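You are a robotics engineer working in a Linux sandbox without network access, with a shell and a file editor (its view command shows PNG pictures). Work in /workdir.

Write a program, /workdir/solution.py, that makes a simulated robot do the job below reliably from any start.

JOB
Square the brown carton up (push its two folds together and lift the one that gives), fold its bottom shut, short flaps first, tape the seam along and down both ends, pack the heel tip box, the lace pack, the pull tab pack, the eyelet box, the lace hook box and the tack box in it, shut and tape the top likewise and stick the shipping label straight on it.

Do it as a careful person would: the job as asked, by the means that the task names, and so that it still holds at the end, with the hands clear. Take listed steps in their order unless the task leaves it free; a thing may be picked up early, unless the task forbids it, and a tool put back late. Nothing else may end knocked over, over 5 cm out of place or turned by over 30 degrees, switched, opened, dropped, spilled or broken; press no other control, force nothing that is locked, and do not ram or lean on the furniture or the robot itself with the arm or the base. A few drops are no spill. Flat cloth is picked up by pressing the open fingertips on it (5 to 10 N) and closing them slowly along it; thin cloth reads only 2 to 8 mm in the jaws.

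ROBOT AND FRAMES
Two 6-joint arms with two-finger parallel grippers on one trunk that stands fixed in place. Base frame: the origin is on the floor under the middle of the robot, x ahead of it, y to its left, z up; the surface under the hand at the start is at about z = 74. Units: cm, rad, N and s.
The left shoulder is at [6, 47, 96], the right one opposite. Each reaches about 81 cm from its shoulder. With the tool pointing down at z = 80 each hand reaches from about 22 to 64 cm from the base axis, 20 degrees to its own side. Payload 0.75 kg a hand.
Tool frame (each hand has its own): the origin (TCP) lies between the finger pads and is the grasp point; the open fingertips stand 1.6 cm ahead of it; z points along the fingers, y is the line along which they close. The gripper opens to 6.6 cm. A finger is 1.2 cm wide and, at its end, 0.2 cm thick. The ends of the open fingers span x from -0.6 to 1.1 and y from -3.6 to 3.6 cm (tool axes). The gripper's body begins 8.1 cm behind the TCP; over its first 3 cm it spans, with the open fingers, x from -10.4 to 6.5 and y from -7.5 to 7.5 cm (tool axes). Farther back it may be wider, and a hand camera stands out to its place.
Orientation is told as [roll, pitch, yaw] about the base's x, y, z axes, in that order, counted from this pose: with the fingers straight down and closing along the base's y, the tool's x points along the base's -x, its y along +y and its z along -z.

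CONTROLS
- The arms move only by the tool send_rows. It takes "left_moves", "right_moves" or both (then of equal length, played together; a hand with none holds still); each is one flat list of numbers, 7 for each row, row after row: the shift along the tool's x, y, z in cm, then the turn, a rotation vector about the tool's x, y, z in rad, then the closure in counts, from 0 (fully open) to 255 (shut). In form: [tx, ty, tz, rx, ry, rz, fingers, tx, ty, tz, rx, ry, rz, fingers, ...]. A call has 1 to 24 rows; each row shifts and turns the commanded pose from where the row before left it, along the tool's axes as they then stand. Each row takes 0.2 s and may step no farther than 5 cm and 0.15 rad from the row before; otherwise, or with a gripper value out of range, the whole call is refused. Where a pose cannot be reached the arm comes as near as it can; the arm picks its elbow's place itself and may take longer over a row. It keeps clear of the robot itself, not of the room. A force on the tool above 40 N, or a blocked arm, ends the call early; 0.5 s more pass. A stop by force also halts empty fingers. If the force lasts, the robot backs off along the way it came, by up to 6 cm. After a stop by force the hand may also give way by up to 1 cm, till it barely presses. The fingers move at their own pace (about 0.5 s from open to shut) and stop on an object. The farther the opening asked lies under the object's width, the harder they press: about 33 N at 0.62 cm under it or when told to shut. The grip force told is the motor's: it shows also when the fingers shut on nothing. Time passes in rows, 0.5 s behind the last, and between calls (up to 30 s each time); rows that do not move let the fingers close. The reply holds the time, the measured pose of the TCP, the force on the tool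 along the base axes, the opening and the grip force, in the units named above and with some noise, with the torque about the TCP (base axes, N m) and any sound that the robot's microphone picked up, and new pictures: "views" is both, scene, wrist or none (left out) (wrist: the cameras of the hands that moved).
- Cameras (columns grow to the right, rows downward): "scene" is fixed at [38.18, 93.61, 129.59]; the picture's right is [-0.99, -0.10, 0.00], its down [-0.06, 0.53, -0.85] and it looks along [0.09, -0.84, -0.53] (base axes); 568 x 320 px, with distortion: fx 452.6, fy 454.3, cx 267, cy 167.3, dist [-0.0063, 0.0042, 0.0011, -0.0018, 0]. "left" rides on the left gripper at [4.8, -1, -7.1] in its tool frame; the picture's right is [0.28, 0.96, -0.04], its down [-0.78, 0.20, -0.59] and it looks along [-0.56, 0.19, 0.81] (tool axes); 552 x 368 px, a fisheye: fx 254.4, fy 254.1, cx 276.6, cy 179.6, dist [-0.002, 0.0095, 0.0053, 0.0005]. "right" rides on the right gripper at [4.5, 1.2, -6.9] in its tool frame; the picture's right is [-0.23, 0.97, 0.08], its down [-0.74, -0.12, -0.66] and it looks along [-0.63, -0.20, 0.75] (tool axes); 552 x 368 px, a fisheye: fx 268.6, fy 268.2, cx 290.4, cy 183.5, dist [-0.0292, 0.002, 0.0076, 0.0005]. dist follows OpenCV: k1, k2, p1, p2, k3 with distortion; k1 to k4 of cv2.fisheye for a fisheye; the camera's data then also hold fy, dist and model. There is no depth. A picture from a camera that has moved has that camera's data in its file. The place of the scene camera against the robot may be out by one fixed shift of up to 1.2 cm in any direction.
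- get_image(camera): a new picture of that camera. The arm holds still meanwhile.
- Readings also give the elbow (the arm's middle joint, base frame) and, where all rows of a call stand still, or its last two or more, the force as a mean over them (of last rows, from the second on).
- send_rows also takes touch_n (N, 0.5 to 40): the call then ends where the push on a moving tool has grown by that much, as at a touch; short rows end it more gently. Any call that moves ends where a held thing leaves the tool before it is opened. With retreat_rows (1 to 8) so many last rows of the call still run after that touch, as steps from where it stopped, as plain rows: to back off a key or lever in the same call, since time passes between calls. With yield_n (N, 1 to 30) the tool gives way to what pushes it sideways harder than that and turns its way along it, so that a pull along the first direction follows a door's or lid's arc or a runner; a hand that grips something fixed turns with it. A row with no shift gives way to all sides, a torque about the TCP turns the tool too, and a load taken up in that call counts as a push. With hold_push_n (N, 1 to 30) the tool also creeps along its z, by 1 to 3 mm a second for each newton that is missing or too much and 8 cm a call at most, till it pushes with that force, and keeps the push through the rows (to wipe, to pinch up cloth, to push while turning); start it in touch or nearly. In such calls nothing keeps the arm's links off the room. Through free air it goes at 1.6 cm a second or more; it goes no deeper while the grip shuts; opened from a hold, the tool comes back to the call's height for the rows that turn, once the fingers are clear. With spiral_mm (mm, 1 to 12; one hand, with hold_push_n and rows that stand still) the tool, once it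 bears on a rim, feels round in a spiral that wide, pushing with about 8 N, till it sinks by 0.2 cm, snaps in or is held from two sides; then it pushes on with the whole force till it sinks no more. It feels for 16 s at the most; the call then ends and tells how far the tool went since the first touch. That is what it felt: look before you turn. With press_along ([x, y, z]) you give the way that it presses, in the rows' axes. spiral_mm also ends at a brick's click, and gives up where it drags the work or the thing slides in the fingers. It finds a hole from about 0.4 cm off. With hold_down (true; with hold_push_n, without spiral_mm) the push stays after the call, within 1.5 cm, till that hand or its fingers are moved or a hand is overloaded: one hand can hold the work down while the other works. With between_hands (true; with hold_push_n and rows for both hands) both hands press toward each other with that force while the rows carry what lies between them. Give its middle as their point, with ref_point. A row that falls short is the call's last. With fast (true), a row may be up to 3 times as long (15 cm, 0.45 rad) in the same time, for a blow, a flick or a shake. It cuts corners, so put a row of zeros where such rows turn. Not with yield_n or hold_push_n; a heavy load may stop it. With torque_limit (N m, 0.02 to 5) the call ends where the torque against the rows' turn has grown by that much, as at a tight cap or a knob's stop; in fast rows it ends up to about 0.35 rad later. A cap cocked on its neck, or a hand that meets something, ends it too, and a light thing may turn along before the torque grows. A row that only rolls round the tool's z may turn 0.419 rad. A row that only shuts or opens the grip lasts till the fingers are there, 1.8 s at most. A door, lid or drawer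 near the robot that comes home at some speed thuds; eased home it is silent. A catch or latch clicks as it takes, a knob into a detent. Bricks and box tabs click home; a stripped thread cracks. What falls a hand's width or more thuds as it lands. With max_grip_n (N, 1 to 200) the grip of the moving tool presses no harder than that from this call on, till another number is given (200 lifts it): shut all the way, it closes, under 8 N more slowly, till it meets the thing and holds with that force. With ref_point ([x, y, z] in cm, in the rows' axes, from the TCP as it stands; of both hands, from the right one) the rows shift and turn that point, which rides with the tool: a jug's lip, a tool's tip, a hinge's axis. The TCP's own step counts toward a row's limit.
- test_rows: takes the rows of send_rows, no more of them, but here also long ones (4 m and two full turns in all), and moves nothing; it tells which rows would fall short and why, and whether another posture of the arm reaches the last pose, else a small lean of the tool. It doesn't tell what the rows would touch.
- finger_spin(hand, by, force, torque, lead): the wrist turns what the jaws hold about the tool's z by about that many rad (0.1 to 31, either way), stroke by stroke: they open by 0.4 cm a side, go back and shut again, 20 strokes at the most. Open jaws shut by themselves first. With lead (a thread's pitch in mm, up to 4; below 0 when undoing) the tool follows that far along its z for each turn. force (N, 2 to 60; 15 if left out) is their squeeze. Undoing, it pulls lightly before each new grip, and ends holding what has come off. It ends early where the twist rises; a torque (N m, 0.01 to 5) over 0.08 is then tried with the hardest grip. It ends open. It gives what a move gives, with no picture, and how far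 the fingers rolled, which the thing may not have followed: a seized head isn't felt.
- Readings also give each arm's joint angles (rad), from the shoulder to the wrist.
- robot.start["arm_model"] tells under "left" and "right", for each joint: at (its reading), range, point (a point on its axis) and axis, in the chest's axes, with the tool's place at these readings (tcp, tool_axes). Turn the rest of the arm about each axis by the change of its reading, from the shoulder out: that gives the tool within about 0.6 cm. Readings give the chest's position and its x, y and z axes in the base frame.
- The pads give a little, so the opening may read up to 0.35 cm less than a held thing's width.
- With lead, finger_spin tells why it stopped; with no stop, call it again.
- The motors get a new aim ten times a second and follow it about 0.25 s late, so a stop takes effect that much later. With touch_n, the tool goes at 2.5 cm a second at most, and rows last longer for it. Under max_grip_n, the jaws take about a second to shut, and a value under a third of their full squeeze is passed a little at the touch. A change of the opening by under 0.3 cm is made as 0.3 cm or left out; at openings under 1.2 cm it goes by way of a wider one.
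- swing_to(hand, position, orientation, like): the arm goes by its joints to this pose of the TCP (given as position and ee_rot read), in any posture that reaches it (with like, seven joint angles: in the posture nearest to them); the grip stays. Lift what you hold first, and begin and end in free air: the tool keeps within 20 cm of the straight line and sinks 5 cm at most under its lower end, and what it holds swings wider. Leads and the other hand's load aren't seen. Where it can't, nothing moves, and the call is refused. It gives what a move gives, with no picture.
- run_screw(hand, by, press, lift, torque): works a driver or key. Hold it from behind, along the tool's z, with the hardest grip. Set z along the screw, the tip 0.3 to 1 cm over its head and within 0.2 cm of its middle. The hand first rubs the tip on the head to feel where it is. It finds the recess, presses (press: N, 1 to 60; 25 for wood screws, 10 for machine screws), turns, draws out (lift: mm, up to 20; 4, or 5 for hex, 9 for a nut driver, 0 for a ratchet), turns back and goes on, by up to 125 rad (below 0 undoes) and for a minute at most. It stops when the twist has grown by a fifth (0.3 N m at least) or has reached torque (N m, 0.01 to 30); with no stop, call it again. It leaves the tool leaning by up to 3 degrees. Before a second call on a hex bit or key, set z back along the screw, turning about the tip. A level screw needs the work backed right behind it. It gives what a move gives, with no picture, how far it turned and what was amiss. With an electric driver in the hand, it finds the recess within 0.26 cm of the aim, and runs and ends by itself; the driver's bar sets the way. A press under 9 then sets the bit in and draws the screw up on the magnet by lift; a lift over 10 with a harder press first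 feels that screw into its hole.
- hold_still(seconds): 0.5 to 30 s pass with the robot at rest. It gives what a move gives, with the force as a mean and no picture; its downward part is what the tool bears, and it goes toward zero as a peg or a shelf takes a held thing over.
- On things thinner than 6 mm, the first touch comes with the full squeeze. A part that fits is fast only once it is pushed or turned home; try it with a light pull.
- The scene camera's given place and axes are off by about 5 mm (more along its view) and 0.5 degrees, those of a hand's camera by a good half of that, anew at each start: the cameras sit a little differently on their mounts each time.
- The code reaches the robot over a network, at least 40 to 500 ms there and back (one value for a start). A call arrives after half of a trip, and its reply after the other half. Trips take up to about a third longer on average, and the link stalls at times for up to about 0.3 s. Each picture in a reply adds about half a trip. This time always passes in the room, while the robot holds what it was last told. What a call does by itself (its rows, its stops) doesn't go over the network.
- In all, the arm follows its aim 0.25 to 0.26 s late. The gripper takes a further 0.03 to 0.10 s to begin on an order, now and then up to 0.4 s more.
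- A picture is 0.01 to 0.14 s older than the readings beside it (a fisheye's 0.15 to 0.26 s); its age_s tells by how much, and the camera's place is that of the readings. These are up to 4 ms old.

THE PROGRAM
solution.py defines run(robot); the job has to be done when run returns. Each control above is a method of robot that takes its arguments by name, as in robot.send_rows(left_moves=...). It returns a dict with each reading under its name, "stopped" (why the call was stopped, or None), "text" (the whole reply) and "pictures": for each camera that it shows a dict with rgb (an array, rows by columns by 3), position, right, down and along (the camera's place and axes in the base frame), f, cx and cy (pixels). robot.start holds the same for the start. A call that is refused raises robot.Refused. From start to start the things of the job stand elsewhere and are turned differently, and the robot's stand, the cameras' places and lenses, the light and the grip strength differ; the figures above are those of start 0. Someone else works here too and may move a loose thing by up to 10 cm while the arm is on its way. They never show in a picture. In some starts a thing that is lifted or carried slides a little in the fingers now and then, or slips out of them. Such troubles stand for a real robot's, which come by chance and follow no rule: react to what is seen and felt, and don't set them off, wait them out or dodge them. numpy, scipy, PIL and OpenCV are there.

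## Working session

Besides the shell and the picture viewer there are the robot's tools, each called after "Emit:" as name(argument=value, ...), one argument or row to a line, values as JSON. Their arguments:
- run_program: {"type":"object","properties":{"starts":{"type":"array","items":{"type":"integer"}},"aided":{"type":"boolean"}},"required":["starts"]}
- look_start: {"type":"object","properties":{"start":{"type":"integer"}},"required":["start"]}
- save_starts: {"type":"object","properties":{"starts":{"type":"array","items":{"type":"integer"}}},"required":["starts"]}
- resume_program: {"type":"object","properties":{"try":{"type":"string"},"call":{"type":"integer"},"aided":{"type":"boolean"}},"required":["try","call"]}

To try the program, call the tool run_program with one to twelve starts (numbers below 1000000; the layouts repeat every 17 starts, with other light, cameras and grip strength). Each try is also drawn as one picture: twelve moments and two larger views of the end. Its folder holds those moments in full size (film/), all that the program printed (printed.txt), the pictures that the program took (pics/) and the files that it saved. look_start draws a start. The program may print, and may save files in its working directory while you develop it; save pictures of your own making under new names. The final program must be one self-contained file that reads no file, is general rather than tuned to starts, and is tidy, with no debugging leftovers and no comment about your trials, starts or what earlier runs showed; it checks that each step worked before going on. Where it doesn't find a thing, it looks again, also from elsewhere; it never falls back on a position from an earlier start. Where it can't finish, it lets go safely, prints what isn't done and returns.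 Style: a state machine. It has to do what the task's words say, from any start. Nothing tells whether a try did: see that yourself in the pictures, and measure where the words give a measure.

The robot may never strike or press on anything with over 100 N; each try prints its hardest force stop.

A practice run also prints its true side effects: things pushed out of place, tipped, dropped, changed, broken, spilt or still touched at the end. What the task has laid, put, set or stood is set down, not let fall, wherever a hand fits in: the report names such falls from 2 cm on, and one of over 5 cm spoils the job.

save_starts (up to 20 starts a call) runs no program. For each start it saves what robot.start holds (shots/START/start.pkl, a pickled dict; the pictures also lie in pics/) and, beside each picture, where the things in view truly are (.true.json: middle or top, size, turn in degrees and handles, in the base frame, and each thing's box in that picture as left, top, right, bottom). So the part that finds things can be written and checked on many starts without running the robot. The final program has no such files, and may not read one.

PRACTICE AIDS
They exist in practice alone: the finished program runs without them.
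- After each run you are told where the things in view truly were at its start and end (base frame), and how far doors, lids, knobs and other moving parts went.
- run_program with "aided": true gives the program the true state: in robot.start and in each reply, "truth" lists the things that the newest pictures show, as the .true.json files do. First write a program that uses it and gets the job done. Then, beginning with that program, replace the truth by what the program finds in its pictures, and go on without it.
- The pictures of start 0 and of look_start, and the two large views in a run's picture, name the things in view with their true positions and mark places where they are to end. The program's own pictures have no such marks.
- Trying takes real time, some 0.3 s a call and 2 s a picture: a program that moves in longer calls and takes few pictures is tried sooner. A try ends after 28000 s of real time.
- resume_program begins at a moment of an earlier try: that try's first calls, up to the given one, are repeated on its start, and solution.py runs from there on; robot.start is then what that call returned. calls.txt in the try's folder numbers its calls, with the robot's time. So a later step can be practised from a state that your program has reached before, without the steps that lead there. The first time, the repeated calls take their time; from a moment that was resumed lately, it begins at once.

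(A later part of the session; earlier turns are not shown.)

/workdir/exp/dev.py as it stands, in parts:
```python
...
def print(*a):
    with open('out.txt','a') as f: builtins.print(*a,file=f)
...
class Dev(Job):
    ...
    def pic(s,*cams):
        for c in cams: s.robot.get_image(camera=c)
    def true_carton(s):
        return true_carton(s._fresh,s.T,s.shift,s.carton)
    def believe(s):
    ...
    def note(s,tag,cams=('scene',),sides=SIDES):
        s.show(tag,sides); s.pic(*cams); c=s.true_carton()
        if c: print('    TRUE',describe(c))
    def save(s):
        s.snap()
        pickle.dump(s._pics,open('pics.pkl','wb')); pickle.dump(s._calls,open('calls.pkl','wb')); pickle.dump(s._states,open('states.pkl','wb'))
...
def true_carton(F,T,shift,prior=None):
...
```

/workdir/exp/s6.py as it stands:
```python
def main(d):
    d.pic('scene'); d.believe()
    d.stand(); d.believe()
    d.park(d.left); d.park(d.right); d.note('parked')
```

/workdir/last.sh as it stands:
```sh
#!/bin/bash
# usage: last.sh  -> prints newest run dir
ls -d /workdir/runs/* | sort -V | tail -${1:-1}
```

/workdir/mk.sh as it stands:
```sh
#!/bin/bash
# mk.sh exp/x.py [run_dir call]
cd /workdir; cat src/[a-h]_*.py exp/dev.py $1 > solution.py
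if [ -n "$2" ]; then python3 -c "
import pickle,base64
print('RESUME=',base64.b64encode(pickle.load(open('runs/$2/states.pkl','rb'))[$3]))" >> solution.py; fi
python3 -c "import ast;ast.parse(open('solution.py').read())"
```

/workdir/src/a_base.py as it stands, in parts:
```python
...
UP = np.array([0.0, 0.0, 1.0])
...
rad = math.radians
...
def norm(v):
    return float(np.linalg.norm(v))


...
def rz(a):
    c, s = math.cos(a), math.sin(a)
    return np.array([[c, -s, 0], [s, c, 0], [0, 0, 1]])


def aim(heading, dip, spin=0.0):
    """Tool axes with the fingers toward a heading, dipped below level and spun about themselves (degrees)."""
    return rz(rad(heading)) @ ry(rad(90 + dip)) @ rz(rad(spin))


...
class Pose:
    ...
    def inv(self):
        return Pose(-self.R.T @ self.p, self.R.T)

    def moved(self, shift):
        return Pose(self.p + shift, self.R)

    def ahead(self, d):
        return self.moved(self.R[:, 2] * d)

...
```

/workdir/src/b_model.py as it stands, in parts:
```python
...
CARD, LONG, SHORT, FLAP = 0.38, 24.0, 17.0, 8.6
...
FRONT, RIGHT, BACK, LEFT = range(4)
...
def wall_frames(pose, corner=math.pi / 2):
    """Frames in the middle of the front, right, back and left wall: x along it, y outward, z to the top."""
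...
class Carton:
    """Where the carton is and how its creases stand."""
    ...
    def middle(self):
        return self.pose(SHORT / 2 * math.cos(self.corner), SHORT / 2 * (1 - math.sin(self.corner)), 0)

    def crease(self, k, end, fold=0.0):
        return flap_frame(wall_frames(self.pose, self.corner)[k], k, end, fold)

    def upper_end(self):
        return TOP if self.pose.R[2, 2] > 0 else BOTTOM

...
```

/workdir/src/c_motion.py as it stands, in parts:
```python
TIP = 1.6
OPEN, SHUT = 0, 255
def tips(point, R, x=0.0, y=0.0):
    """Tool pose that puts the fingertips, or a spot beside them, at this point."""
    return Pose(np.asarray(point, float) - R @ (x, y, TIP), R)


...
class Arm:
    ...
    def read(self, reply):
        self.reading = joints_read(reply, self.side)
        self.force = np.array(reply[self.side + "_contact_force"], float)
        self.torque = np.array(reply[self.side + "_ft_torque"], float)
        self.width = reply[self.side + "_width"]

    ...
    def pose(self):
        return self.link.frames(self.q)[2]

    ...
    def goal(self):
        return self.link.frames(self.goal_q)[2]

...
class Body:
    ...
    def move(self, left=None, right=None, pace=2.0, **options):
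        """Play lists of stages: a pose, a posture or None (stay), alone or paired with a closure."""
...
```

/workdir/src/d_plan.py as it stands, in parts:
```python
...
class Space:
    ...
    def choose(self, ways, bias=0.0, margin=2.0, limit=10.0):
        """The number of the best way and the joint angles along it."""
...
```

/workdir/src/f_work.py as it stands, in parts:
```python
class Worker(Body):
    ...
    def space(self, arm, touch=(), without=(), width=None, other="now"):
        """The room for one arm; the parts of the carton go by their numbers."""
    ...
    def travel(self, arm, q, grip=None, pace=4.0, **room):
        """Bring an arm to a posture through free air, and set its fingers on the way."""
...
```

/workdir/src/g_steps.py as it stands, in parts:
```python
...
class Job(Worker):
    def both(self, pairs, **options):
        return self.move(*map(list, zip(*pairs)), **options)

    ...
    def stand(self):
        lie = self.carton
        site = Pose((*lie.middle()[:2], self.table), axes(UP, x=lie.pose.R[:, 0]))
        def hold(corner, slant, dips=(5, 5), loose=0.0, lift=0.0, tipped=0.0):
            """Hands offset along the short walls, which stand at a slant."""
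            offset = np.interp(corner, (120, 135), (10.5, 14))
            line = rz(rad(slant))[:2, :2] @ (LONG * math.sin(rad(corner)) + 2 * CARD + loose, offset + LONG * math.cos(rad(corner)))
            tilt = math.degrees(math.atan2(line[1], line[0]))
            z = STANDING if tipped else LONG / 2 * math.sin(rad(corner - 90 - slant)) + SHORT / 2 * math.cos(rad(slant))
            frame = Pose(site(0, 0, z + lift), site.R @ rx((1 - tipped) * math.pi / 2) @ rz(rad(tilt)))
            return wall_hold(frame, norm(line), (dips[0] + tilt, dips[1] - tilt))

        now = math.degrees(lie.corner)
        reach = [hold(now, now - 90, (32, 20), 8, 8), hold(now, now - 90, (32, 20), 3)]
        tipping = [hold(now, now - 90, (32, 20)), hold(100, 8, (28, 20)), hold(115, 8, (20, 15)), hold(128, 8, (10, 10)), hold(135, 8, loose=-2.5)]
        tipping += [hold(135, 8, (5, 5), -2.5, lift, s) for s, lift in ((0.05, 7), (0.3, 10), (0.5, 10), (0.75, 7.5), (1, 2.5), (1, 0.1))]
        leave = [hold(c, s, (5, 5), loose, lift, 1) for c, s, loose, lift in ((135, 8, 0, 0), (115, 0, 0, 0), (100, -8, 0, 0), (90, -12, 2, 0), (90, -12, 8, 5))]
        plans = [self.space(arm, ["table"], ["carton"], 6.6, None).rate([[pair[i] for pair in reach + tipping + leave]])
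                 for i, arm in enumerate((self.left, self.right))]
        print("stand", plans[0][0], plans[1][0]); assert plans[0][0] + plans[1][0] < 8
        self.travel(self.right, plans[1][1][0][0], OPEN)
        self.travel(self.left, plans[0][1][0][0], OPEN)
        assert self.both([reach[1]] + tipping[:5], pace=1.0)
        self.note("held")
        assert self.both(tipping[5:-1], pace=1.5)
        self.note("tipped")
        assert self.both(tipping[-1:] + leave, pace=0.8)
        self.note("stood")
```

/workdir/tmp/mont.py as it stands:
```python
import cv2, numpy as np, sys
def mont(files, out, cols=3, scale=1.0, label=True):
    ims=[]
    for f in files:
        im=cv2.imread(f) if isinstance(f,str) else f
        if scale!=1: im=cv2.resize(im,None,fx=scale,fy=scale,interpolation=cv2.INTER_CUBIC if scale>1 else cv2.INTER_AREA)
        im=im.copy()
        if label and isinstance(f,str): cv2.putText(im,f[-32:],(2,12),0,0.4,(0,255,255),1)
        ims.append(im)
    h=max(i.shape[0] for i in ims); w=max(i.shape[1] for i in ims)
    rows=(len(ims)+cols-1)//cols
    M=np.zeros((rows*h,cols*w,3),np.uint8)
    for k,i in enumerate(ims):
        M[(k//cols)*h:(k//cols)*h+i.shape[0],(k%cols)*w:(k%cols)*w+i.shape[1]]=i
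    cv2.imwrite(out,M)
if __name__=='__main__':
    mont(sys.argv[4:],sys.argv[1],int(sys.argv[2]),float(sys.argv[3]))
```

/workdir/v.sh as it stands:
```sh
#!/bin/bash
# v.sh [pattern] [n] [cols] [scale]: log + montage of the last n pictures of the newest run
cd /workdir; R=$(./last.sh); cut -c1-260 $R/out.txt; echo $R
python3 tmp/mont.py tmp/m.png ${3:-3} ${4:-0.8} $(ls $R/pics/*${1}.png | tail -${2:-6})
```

View /workdir/tmp/m.png

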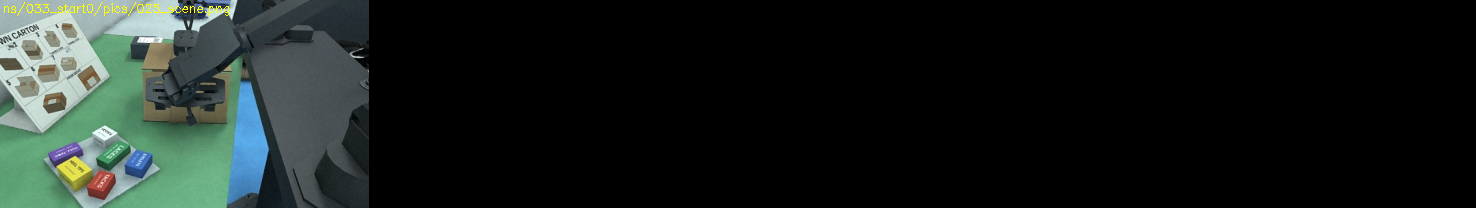

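```bash
cd /workdir; python3 - <<'EOF'
s=open('src/g_steps.py').read()
s=s.replace("        assert self.both([reach[1]] + tipping[:5], pace=1.0)\n","""        for pair in [reach[1]] + tipping[:1] + [hold(90, 0, (30, 20))] + tipping[1:4] + [hold(135, 8)]:
            assert self.both([pair], pace=1.0)
            self.rel()
""").replace("-2.5, lift, s)","0, lift, s)")
open('src/g_steps.py','w').write(s)
s=open('exp/dev.py').read()
s=s.replace("    def save(s):","""    def rel(s,walls=(LEFT,RIGHT)):
        s.pic('scene'); c=s.true_carton(); W=wall_frames(c.pose,c.corner)
        print('#%d'%s.robot.n,'corner %.1f'%math.degrees(c.corner),'x',c.pose.R[:,0],*[(W[k].inv()(a.pose(-0.25,0,TIP)),a.pose.p-a.goal.p) for k,a in zip(walls,(s.left,s.right))])
    def save(s):""")
open('exp/dev.py','w').write(s)
EOF
./mk.sh exp/s6.py 032_start0 18
```

```text
(no output)
```

Emit:
resume_program(
  try="032_start0",
  call=18,
  aided=true,
)

```text
start 0: the program ran to its end; ended at 72 s after 25 calls; force stops 0; side effects: none; picture: runs/034_start0/film.png
truly, at the start (base frame, cm): brown carton middle [41.6, 9.6, 74.2], turned -88.0 degrees; heel tip box middle [66.9, 41.7, 76.5], turned 143.0 degrees; brown carton inside top [37.1, 9.5, 82.9], turned -88.0 degrees; lace pack middle [59.4, 33.4, 75.9], turned 64.0 degrees; pull tab pack middle [72.6, 34.2, 75.8], turned 44.0 degrees; eyelet box middle [52.0, 36.4, 76.2], turned 74.0 degrees; lace hook box middle [63.9, 26.4, 76.2], turned 145.0 degrees; tack box middle [59.4, 44.3, 76.1], turned 78.0 degrees; shipping label middle [62.0, -42.8, 81.6], turned -89.0 degrees; brown carton back bottom flap middle [32.7, -7.7, 75.2], turned to 0.0 degrees (shut 90.0, open 0.0); brown carton front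 bottom flap middle [32.2, 9.3, 74.2], turned to 0.0 degrees (shut 90.0, open 0.0); brown carton left bottom flap middle [32.5, 12.8, 74.9], turned to 0.0 degrees (shut 90.0, open 0.0); brown carton back wall middle [42.1, -7.4, 75.2], turned to 178.0 degrees (shut 90.0, open 0.0); brown carton left wall middle [41.5, 13.1, 74.9], turned to 2.0 degrees (shut 90.0, open 0.0); brown carton back top flap middle [51.5, -7.1, 75.2], turned to 0.0 degrees (shut 90.0, open 0.0); brown carton front top flap middle [51.0, 9.9, 74.2], turned to 0.0 degrees (shut 90.0, open 0.0)
truly, at the end (base frame, cm): brown carton middle [30.3, 1.6, 87.7], turned -106.0 degrees; heel tip box middle [66.9, 41.7, 76.5], turned 143.0 degrees; brown carton inside top [38.6, -0.7, 92.1], turned -106.0 degrees; lace pack middle [59.4, 33.4, 75.9], turned 64.0 degrees; pull tab pack middle [72.6, 34.2, 75.8], turned 44.0 degrees; eyelet box middle [52.0, 36.4, 76.2], turned 74.0 degrees; lace hook box middle [63.9, 26.4, 76.2], turned 145.0 degrees; tack box middle [59.4, 44.3, 76.1], turned 78.0 degrees; shipping label middle [62.0, -42.8, 81.6], turned -89.0 degrees; red tape gun middle [39.4, -33.4, 76.9], turned -7.0 degrees; brown carton left bottom flap middle [42.2, 12.5, 96.7], turned to -0.0 degrees (shut 90.0, open 0.0); brown carton right bottom flap middle [35.6, -10.9, 96.7], turned to 0.0 degrees (shut 90.0, open 0.0); brown carton left wall middle [42.2, 12.5, 87.7], turned to 100.5 degrees (shut 90.0, open 0.0); brown carton right wall middle [35.6, -10.9, 87.7], turned to 100.5 degrees (shut 90.0, open 0.0); brown carton left top flap middle [42.2, 12.5, 78.7], turned to -0.0 degrees (shut 90.0, open 0.0); label feeder middle [64.6, -42.8, 77.8], turned -89.0 degrees
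truly, parts that move: brown carton back bottom flap turns from 90 (shut) to 0 (open) degrees: 0 at the start, 0 to 0.1 on the way, 0.1 at the end; brown carton front bottom flap turns from 90 (shut) to 0 (open) degrees: 0 at the start, 0 to 0 on the way, 0 at the end; brown carton left bottom flap turns from 90 (shut) to 0 (open) degrees: 0 at the start, 0 to 0 on the way, -0 at the end; brown carton back wall turns from 90 (shut) to 0 (open) degrees: 178 at the start, 45 to 178 on the way, 79.5 at the end; brown carton left wall turns from 90 (shut) to 0 (open) degrees: 2 at the start, 2 to 135 on the way, 100.5 at the end; brown carton back top flap turns from 90 (shut) to 0 (open) degrees: 0 at the start, 0 to 0.1 on the way, 0.1 at the end; brown carton front top flap turns from 90 (shut) to 0 (open) degrees: 0 at the start, 0 to 0 on the way, 0 at the end; brown carton right wall turns from 90 (shut) to 0 (open) degrees: 80.6 at the start, 80.2 to 135 on the way, 100.5 at the end
```

```bash
cd /workdir; ./v.sh "" 8 4 0.6 | sed 's/array//g'
```

```text
stand [0.06] [0.26]
#23 corner 80.2 x [ 0.04 -1.   -0.  ] (([5.41, 1.69, 0.07]), ([0.09, 0.  , 0.23])) (([ 4.89,  1.58, -0.23]), ([-0.25,  0.07,  0.02]))
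#25 corner 81.0 x [ 0.04 -1.    0.  ] (([5.36, 0.28, 0.05]), ([0.05, 0.02, 0.28])) (([ 4.7 ,  0.32, -0.24]), ([-0.25, -0.02, -0.1 ]))
#27 corner 89.5 x [ 0.05 -1.   -0.  ] (([5.42, 0.31, 0.16]), ([0.13, 0.19, 0.24])) (([ 4.63,  0.3 , -0.35]), ([-0.24, -0.14, -0.22]))
#29 corner 98.6 x [ 0.05 -1.   -0.  ] (([4.63, 0.37, 0.09]), ([0.06, 0.26, 0.15])) (([ 4.93,  0.23, -0.31]), ([-0.22, -0.04,  0.05]))
#31 corner 116.7 x [ 0.03 -1.   -0.09] (([ 0.92,  0.43, -0.3 ]), ([ 0.11,  0.32, -0.5 ])) (([ 5.4 ,  0.3 , -0.25]), ([-0.07, -0.07,  0.04]))
#33 corner 133.6 x [ 0.01 -0.96 -0.3 ] (([ 1.86,  0.4 , -0.45]), ([ 0.14,  0.43, -0.38])) (([ 6.24,  0.6 , -0.19]), ([ 0.04, -0.33,  0.01]))
#35 corner 135.0 x [ 0.02 -0.92 -0.39] (([ 1.93,  0.45, -0.49]), ([ 0.44,  0.93, -0.16])) (([ 7.11,  0.54, -0.12]), ([ 0.56, -1.08, -0.2 ]))
#35 held l tip[42.9 10.5 89.6] e[ 0.44  0.93 -0.16] er[ 0.2 -0.4  0.7] F[-12.  18.   7.] w6.6
#35 held r tip[43.8 -9.5 89. ] e[ 0.56 -1.08 -0.2 ] er[-0.9  0.1 -1.2] F[-10. -17.   5.] w6.6
    TRUE mid[43.6 -0.4 87.1] x[ 0.02 -0.92 -0.39] z[ 1.    0.03 -0.02] corner 135.0 flaps[0 0 0 0 0 0 0 0]
#37 tipped l tip[43.  10.4 90.4] e[0.56 0.78 0.16] er[-0.2 -0.2  1.2] F[-12.  11.   5.] w6.6
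#37 tipped r tip[43.2 -9.  90.3] e[ 0.43 -0.61  0.08] er[ 0.1 -0.2 -1. ] F[-10. -11.   7.] w6.6
    TRUE mid[40.2 -0.4 90.3] x[-0.41 -0.91  0.04] z[-0.06 -0.02 -1.  ] corner 135.0 flaps[0 0 0 0 0 0 0 0]
#39 stood l tip[40.  17.7 92.6] e[-0.02  0.1  -0.12] er[ 0.   0.3 -0.2] F[ 12.  -4. -10.] w6.6
#39 stood r tip[ 45.  -16.5  92.5] e[-0.02 -0.01 -0.26] er[-0.   0.3 -0.1] F[12.  4. -9.] w6.6
    TRUE mid[39.6  0.8 87.8] x[-0.27 -0.96  0.  ] z[ 0. -0. -1.] corner 100.5 flaps[0 0 0 0 0 0 0 0]
#42 parked l tip[ 36.3  42.3 100.5] e[0.3  0.06 0.09] er[-0.3 -0.3  0.2] F[ 2. -2. -9.] w6.6
#42 parked r tip[ 35.8 -42.5 100.4] e[-0.24 -0.16  0.01] er[ 0.  -0.2  0.2] F[12.  1.  4.] w6.6
    TRUE mid[39.6  0.8 87.8] x[-0.27 -0.96  0.  ] z[ 0. -0. -1.] corner 100.5 flaps[0 0 0 0 0 0 0 0]
/workdir/runs/034_start0
```

View /workdir/tmp/m.png

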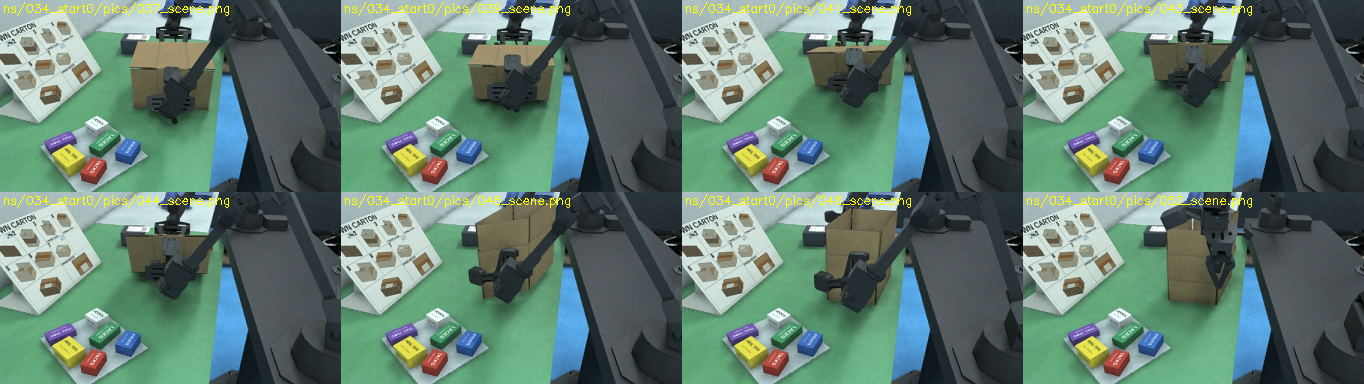

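```bash
cd /workdir; cat > exp/f1.py <<'EOF'
def main(d):
    d.pic('scene'); d.believe(); c=d.carton; end=c.upper_end()
    def on(k,fold,dip,off=0.0,r=6,spin=180):
        out=c.crease(k,end).R[:,1]
        return tips(c.crease(k,end,rad(fold))(0,CARD/2+off,r),aim(math.degrees(math.atan2(-out[1],-out[0])),dip,spin),0.25)
    way=lambda k:[on(k,0,50,4),on(k,0,50,1)]+[on(k,f,np.interp(f,(0,130),(50,85))) for f in (20,40,60,80,95,110,125,138)]
    W=[way(LEFT),way(RIGHT)]
    for arm,w in zip((d.left,d.right),W):
        i,q=d.space(arm,['carton'],[4,5,6,7],6.6,None).choose([w]); d.travel(arm,q[0],OPEN)
    for a,b in ((1,5),(5,7),(7,8),(8,9),(9,10)):
        ok=d.move(W[0][a:b],W[1][a:b],pace=1); d.note('f%d'%b)
        if not ok or d.left.pose.p[2]-d.left.goal.p[2]>0.9: break
    d.robot.hold_still(seconds=12)
    d.move(d.left.goal.moved(UP*16),d.right.goal.moved(UP*16)); d.note('up',('scene','left'))
    d.robot.hold_still(seconds=8); d.note('wait',sides=[])
EOF
./mk.sh exp/f1.py 034_start0 42
```

```text
(no output)
```

Emit:
resume_program(
  try="034_start0",
  call=42,
  aided=true,
)

```text
start 0: the program ran to its end; ended at 109 s after 13 calls; force stops 1, the hardest at 40 N; side effects: order carton left bottom is still touched; order carton back bottom is still touched; order carton right bottom is still touched; order carton front bottom is still touched; picture: runs/035_start0/film.png
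truly, at the start (base frame, cm): brown carton middle [41.6, 9.6, 74.2], turned -88.0 degrees; heel tip box middle [66.9, 41.7, 76.5], turned 143.0 degrees; brown carton inside top [37.1, 9.5, 82.9], turned -88.0 degrees; lace pack middle [59.4, 33.4, 75.9], turned 64.0 degrees; pull tab pack middle [72.6, 34.2, 75.8], turned 44.0 degrees; eyelet box middle [52.0, 36.4, 76.2], turned 74.0 degrees; lace hook box middle [63.9, 26.4, 76.2], turned 145.0 degrees; tack box middle [59.4, 44.3, 76.1], turned 78.0 degrees; shipping label middle [62.0, -42.8, 81.6], turned -89.0 degrees; brown carton back bottom flap middle [32.7, -7.7, 75.2], turned to 0.0 degrees (shut 90.0, open 0.0); brown carton front bottom flap middle [32.2, 9.3, 74.2], turned to 0.0 degrees (shut 90.0, open 0.0); brown carton left bottom flap middle [32.5, 12.8, 74.9], turned to 0.0 degrees (shut 90.0, open 0.0); brown carton back wall middle [42.1, -7.4, 75.2], turned to 178.0 degrees (shut 90.0, open 0.0); brown carton left wall middle [41.5, 13.1, 74.9], turned to 2.0 degrees (shut 90.0, open 0.0); brown carton back top flap middle [51.5, -7.1, 75.2], turned to 0.0 degrees (shut 90.0, open 0.0); brown carton front top flap middle [51.0, 9.9, 74.2], turned to 0.0 degrees (shut 90.0, open 0.0)
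truly, at the end (base frame, cm): brown carton middle [31.9, 3.1, 100.9], turned -138.0 degrees; heel tip box middle [66.9, 41.7, 76.5], turned 143.0 degrees; brown carton inside top [37.6, -3.6, 105.1], turned -138.0 degrees; lace pack middle [59.4, 33.4, 75.9], turned 64.0 degrees; pull tab pack middle [72.6, 34.2, 75.8], turned 44.0 degrees; eyelet box middle [52.0, 36.4, 76.2], turned 74.0 degrees; lace hook box middle [63.9, 26.4, 76.2], turned 145.0 degrees; tack box middle [59.4, 44.3, 76.1], turned 78.0 degrees; shipping label middle [62.0, -42.8, 81.6], turned -89.0 degrees; brown carton left bottom flap middle [49.2, 9.6, 110.6], turned to 2.6 degrees (shut 90.0, open 0.0); brown carton right bottom flap middle [31.4, -6.4, 109.4], turned to 2.5 degrees (shut 90.0, open 0.0); brown carton back bottom flap middle [48.9, 0.5, 110.4], turned to -0.5 degrees (shut 90.0, open 0.0); brown carton front bottom flap middle [31.7, 2.6, 110.3], turned to -0.5 degrees (shut 90.0, open 0.0); brown carton left wall middle [49.4, 10.3, 101.6], turned to 132.2 degrees (shut 90.0, open 0.0); brown carton right wall middle [31.5, -6.1, 100.4], turned to 132.2 degrees (shut 90.0, open 0.0); brown carton back wall middle [49.0, 1.1, 101.1], turned to 47.8 degrees (shut 90.0, open 0.0)
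truly, parts that move: brown carton back bottom flap turns from 90 (shut) to 0 (open) degrees: 0 at the start, -1.8 to 0.1 on the way, -0.5 at the end; brown carton front bottom flap turns from 90 (shut) to 0 (open) degrees: 0 at the start, -1.9 to 0.4 on the way, -0.5 at the end; brown carton left bottom flap turns from 90 (shut) to 0 (open) degrees: 0 at the start, 0 to 4.5 on the way, 2.6 at the end; brown carton back wall turns from 90 (shut) to 0 (open) degrees: 178 at the start, 45 to 178 on the way, 47.8 at the end; brown carton left wall turns from 90 (shut) to 0 (open) degrees: 2 at the start, 2 to 135 on the way, 132.2 at the end; brown carton back top flap turns from 90 (shut) to 0 (open) degrees: 0 at the start, 0 to 0.1 on the way, 0.1 at the end; brown carton front top flap turns from 90 (shut) to 0 (open) degrees: 0 at the start, 0 to 0 on the way, 0 at the end; brown carton right wall turns from 90 (shut) to 0 (open) degrees: 80.6 at the start, 80.2 to 135 on the way, 132.2 at the end
```

```bash
cd /workdir; ./v.sh "" 8 4 0.6 | sed 's/array//g'
```

```text
   TXT 46 stopped in row 13 (right hand): the force on the tool passed its limit at 40 N (the readings are from after the stop); the commanded pose is now the measured one
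#48 f5 l tip[44.7 10.6 97.3] e[ 0.07  0.15 -0.13] er[0.1 0.1 0.2] F[ 5. -3. -0.] w6.6
#48 f5 r tip[37.2 -7.9 96.4] e[ 0.04 -0.05 -0.02] er[-0.2 -0.2  0.1] F[5. 4. 1.] w6.6
    TRUE mid[41.   1.4 87.8] x[-0.75 -0.66 -0.  ] z[ 0.  0. -1.] corner 134.6 flaps[-1  3 -2  4  0  0  0  0]
#51 up l tip[ 44.9  10.9 113.4] e[ 0.26  0.35 -0.09] er[ 0.2 -0.   0.6] F[-20.  15. -17.] w6.6
#51 up r tip[ 37.1  -7.9 112.3] e[-0.12 -0.09 -0.15] er[ 0.2  0.  -0.2] F[-14. -13. -12.] w6.6
    TRUE mid[ 41.    2.1 101.2] x[-0.75 -0.67 -0.04] z[ 0.01  0.06 -1.  ] corner 132.3 flaps[0 2 0 2 0 0 0 0]
    TRUE mid[ 41.2   2.1 101.1] x[-0.74 -0.67 -0.05] z[ 0.02  0.06 -1.  ] corner 132.2 flaps[0 2 0 3 0 0 0 0]
/workdir/runs/035_start0
```

View /workdir/tmp/m.png

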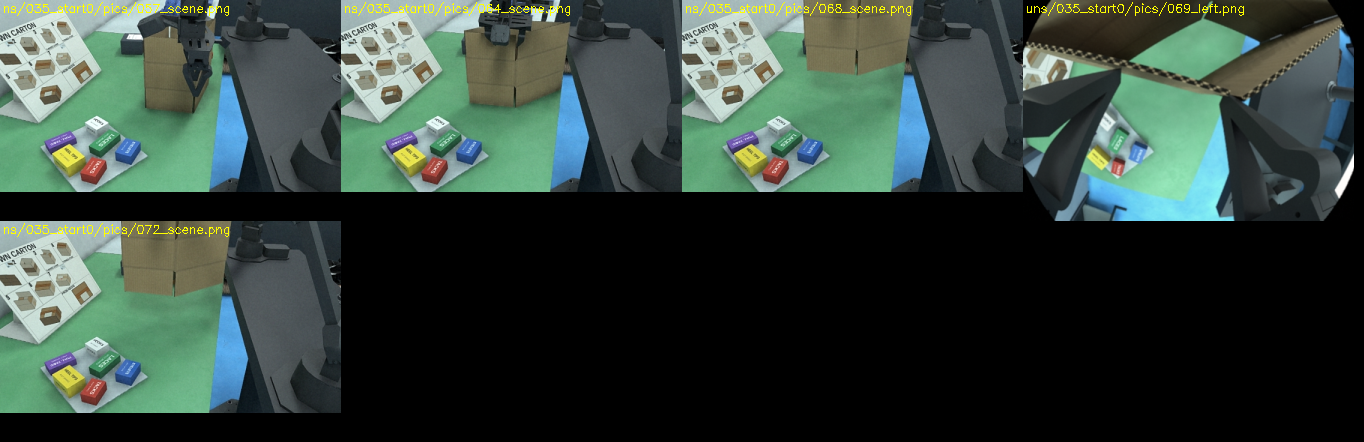

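```bash
cd /workdir; sed -i "s/print('#%d'%s.robot.n,'corner %.1f'%math.degrees(c.corner),'x',c.pose.R\[:,0\],/print('#%d'%s.robot.n,'corner %.1f'%math.degrees(c.corner),'x',c.pose.R[:,0],np.degrees(c.flaps(c.upper_end())).round(),/" exp/dev.py
cat > exp/f1.py <<'EOF'
def main(d):
    d.pic('scene'); d.believe(); c0=d.carton; end=c0.upper_end()
    def sheared(corner):
        c=Carton(c0.pose*Pose(R=rz((corner-c0.corner)*0.4)),corner); c.pose=c.pose.moved(c0.middle()-c.middle()); return c
    def on(k,fold,dip,off=0.0,r=6,spin=180):
        c=sheared(np.interp(fold,(3,15),(c0.corner,math.pi/2)))
        out=c.crease(k,end).R[:,1]
        return tips(c.crease(k,end,rad(fold))(0,CARD/2+off,r),aim(math.degrees(math.atan2(-out[1],-out[0])),dip,spin),0.75)
    way=lambda k:[on(k,0,40,4),on(k,0,40,1)]+[on(k,f,np.interp(f,(0,130),(40,85))) for f in (3,9,15,30,50,75,95,110,125,138)]
    W=[way(LEFT),way(RIGHT)]
    for arm,w in zip((d.left,d.right),W):
        i,q=d.space(arm,['carton'],[4,5,6,7],6.6,None).choose([w]); d.travel(arm,q[0],OPEN)
    for a in range(1,len(W[0])):
        ok=d.move(W[0][a],W[1][a],pace=1); d.rel()
        if not ok or norm(d.left.pose.p-d.left.goal.p)>1.2: break
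    d.robot.hold_still(seconds=12)
    d.move(d.left.goal.ahead(-16),d.right.goal.ahead(-16)); d.note('up',('scene','left'))
    d.robot.hold_still(seconds=8); d.note('wait',sides=[])
EOF
./mk.sh exp/f1.py 034_start0 42
```

```text
(no output)
```

Emit:
resume_program(
  try="034_start0",
  call=42,
  aided=true,
)

```text
start 0: the program ran to its end; ended at 111 s after 21 calls; force stops 0; side effects: none; picture: runs/036_start0/film.png
truly, at the start (base frame, cm): brown carton middle [41.6, 9.6, 74.2], turned -88.0 degrees; heel tip box middle [66.9, 41.7, 76.5], turned 143.0 degrees; brown carton inside top [37.1, 9.5, 82.9], turned -88.0 degrees; lace pack middle [59.4, 33.4, 75.9], turned 64.0 degrees; pull tab pack middle [72.6, 34.2, 75.8], turned 44.0 degrees; eyelet box middle [52.0, 36.4, 76.2], turned 74.0 degrees; lace hook box middle [63.9, 26.4, 76.2], turned 145.0 degrees; tack box middle [59.4, 44.3, 76.1], turned 78.0 degrees; shipping label middle [62.0, -42.8, 81.6], turned -89.0 degrees; brown carton back bottom flap middle [32.7, -7.7, 75.2], turned to 0.0 degrees (shut 90.0, open 0.0); brown carton front bottom flap middle [32.2, 9.3, 74.2], turned to 0.0 degrees (shut 90.0, open 0.0); brown carton left bottom flap middle [32.5, 12.8, 74.9], turned to 0.0 degrees (shut 90.0, open 0.0); brown carton back wall middle [42.1, -7.4, 75.2], turned to 178.0 degrees (shut 90.0, open 0.0); brown carton left wall middle [41.5, 13.1, 74.9], turned to 2.0 degrees (shut 90.0, open 0.0); brown carton back top flap middle [51.5, -7.1, 75.2], turned to 0.0 degrees (shut 90.0, open 0.0); brown carton front top flap middle [51.0, 9.9, 74.2], turned to 0.0 degrees (shut 90.0, open 0.0)
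truly, at the end (base frame, cm): brown carton middle [28.0, 4.2, 87.7], turned -136.0 degrees; heel tip box middle [66.9, 41.7, 76.5], turned 143.0 degrees; brown carton inside top [34.1, -2.0, 92.1], turned -136.0 degrees; lace pack middle [59.4, 33.4, 75.9], turned 64.0 degrees; pull tab pack middle [72.6, 34.2, 75.8], turned 44.0 degrees; eyelet box middle [52.0, 36.4, 76.2], turned 74.0 degrees; lace hook box middle [63.9, 26.4, 76.2], turned 145.0 degrees; tack box middle [59.4, 44.3, 76.1], turned 78.0 degrees; shipping label middle [62.0, -42.8, 81.6], turned -89.0 degrees; brown carton left bottom flap middle [43.4, 7.2, 96.7], turned to 0.5 degrees (shut 90.0, open 0.0); brown carton back bottom flap middle [41.5, -6.9, 97.1], turned to -1.1 degrees (shut 90.0, open 0.0); brown carton right bottom flap middle [26.1, -9.8, 96.7], turned to 1.0 degrees (shut 90.0, open 0.0); brown carton front bottom flap middle [28.0, 4.2, 97.1], turned to -0.3 degrees (shut 90.0, open 0.0); brown carton left wall middle [43.5, 7.2, 87.7], turned to 96.3 degrees (shut 90.0, open 0.0); brown carton right wall middle [26.1, -9.9, 87.7], turned to 96.3 degrees (shut 90.0, open 0.0); brown carton back wall middle [41.5, -6.8, 87.7], turned to 83.7 degrees (shut 90.0, open 0.0)
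truly, parts that move: brown carton back bottom flap turns from 90 (shut) to 0 (open) degrees: 0 at the start, -4.1 to 0.1 on the way, -1.1 at the end; brown carton front bottom flap turns from 90 (shut) to 0 (open) degrees: 0 at the start, -3.8 to 0.4 on the way, -0.3 at the end; brown carton left bottom flap turns from 90 (shut) to 0 (open) degrees: 0 at the start, 0 to 10.7 on the way, 0.5 at the end; brown carton back wall turns from 90 (shut) to 0 (open) degrees: 178 at the start, 45 to 178 on the way, 83.7 at the end; brown carton left wall turns from 90 (shut) to 0 (open) degrees: 2 at the start, 2 to 135 on the way, 96.3 at the end; brown carton back top flap turns from 90 (shut) to 0 (open) degrees: 0 at the start, 0 to 0.1 on the way, 0.1 at the end; brown carton front top flap turns from 90 (shut) to 0 (open) degrees: 0 at the start, 0 to 0.4 on the way, 0.4 at the end; brown carton right bottom flap turns from 90 (shut) to 0 (open) degrees: 0 at the start, 0 to 10.2 on the way, 1 at the end
```

```bash
cd /workdir; ./v.sh "" 8 4 0.6 | sed 's/array//g'
```

```text
#47 corner 100.5 x [-0.27 -0.96 -0.  ] [ 0.  0.  0. -0.] (([-0.04,  1.82, -9.95]), ([ 0.01, -0.  ,  0.06])) (([ 0.04,  1.92, -9.6 ]), ([ 0.04, -0.09, -0.31]))
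#49 corner 100.4 x [-0.27 -0.96 -0.  ] [0. 3. 0. 3.] (([-0.12,  0.81, -9.85]), ([ 0.13,  0.25, -0.05])) (([-0.  ,  0.66, -9.7 ]), ([-0.02, -0.14, -0.22]))
#51 corner 100.4 x [-0.32 -0.95 -0.  ] [0. 8. 0. 7.] (([ 0.89,  0.36, -9.86]), ([ 0.2 ,  0.31, -0.02])) (([ 0.94,  0.3 , -9.53]), ([-0.  , -0.18, -0.37]))
#53 corner 103.5 x [-0.41 -0.91 -0.  ] [-0. 10. -0. 10.] (([ 1.99,  0.11, -9.91]), ([0.33, 0.5 , 0.11])) (([ 3.08,  0.16, -9.42]), ([-0.08, -0.35, -0.39]))
#55 corner 122.0 x [-0.64 -0.77 -0.  ] [-4. 10. -4. 11.] (([ 5.28,  0.27, -9.55]), ([0.69, 0.78, 0.22])) (([ 5.42,  0.41, -9.09]), ([-0.15, -0.32, -0.23]))
#57 corner 135.0 x [-0.86 -0.5  -0.  ] [-0.  3. -1.  3.] (([ 5.11,  0.84, -8.85]), ([1.09, 0.89, 0.72])) (([12.1 ,  0.21, -8.65]), ([ 0.12, -0.24,  0.52]))
#59 up l tip[ 43.1  17.6 109.1] e[-0.02  0.12 -0.41] er[0.3 0.2 0.2] F[-0. -1. -8.] w6.6
#59 up r tip[ 36.2 -15.7 109.4] e[ 0.04  0.08 -0.17] er[ 0.1  0.1 -0.3] F[ 1.  1. -7.] w6.6
    TRUE mid[35.5 -1.3 87.8] x[-0.71 -0.7   0.  ] z[ 0. -0. -1.] corner 96.3 flaps[ 0  1 -1  0  0  0  0  0]
    TRUE mid[35.5 -1.3 87.8] x[-0.71 -0.7  -0.  ] z[ 0. -0. -1.] corner 96.3 flaps[ 0  1 -1  0  0  0  0  0]
/workdir/runs/036_start0
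```

```bash
cd /workdir; ls; wc -l src/*.py exp/*.py; cat mk.sh v.sh
```

```text
exp
last.sh
mk.sh
pics
runs
shots
solution.py
src
start0
tmp
v.sh
  229 src/a_base.py
  168 src/b_model.py
  168 src/c_motion.py
  109 src/d_plan.py
   42 src/f_work.py
   99 src/g_steps.py
  115 exp/dev.py
   17 exp/e1.py
   16 exp/e2.py
   23 exp/e3.py
   21 exp/e4.py
   19 exp/e5.py
   20 exp/e6.py
   18 exp/e7.py
   21 exp/e8.py
   13 exp/e9.py
   18 exp/f1.py
   10 exp/g1.py
   30 exp/g2.py
    7 exp/h1.py
    5 exp/s1.py
    7 exp/s2.py
    9 exp/s3.py
   19 exp/s4.py
   16 exp/s5.py
    4 exp/s6.py
 1223 total
#!/bin/bash
# mk.sh exp/x.py [run_dir call]
cd /workdir; cat src/[a-h]_*.py exp/dev.py $1 > solution.py
if [ -n "$2" ]; then python3 -c "
import pickle,base64
print('RESUME=',base64.b64encode(pickle.load(open('runs/$2/states.pkl','rb'))[$3]))" >> solution.py; fi
python3 -c "import ast;ast.parse(open('solution.py').read())"
#!/bin/bash
# v.sh [pattern] [n] [cols] [scale]: log + montage of the last n pictures of the newest run
cd /workdir; R=$(./last.sh); cut -c1-260 $R/out.txt; echo $R
python3 tmp/mont.py tmp/m.png ${3:-3} ${4:-0.8} $(ls $R/pics/*${1}.png | tail -${2:-6})
```

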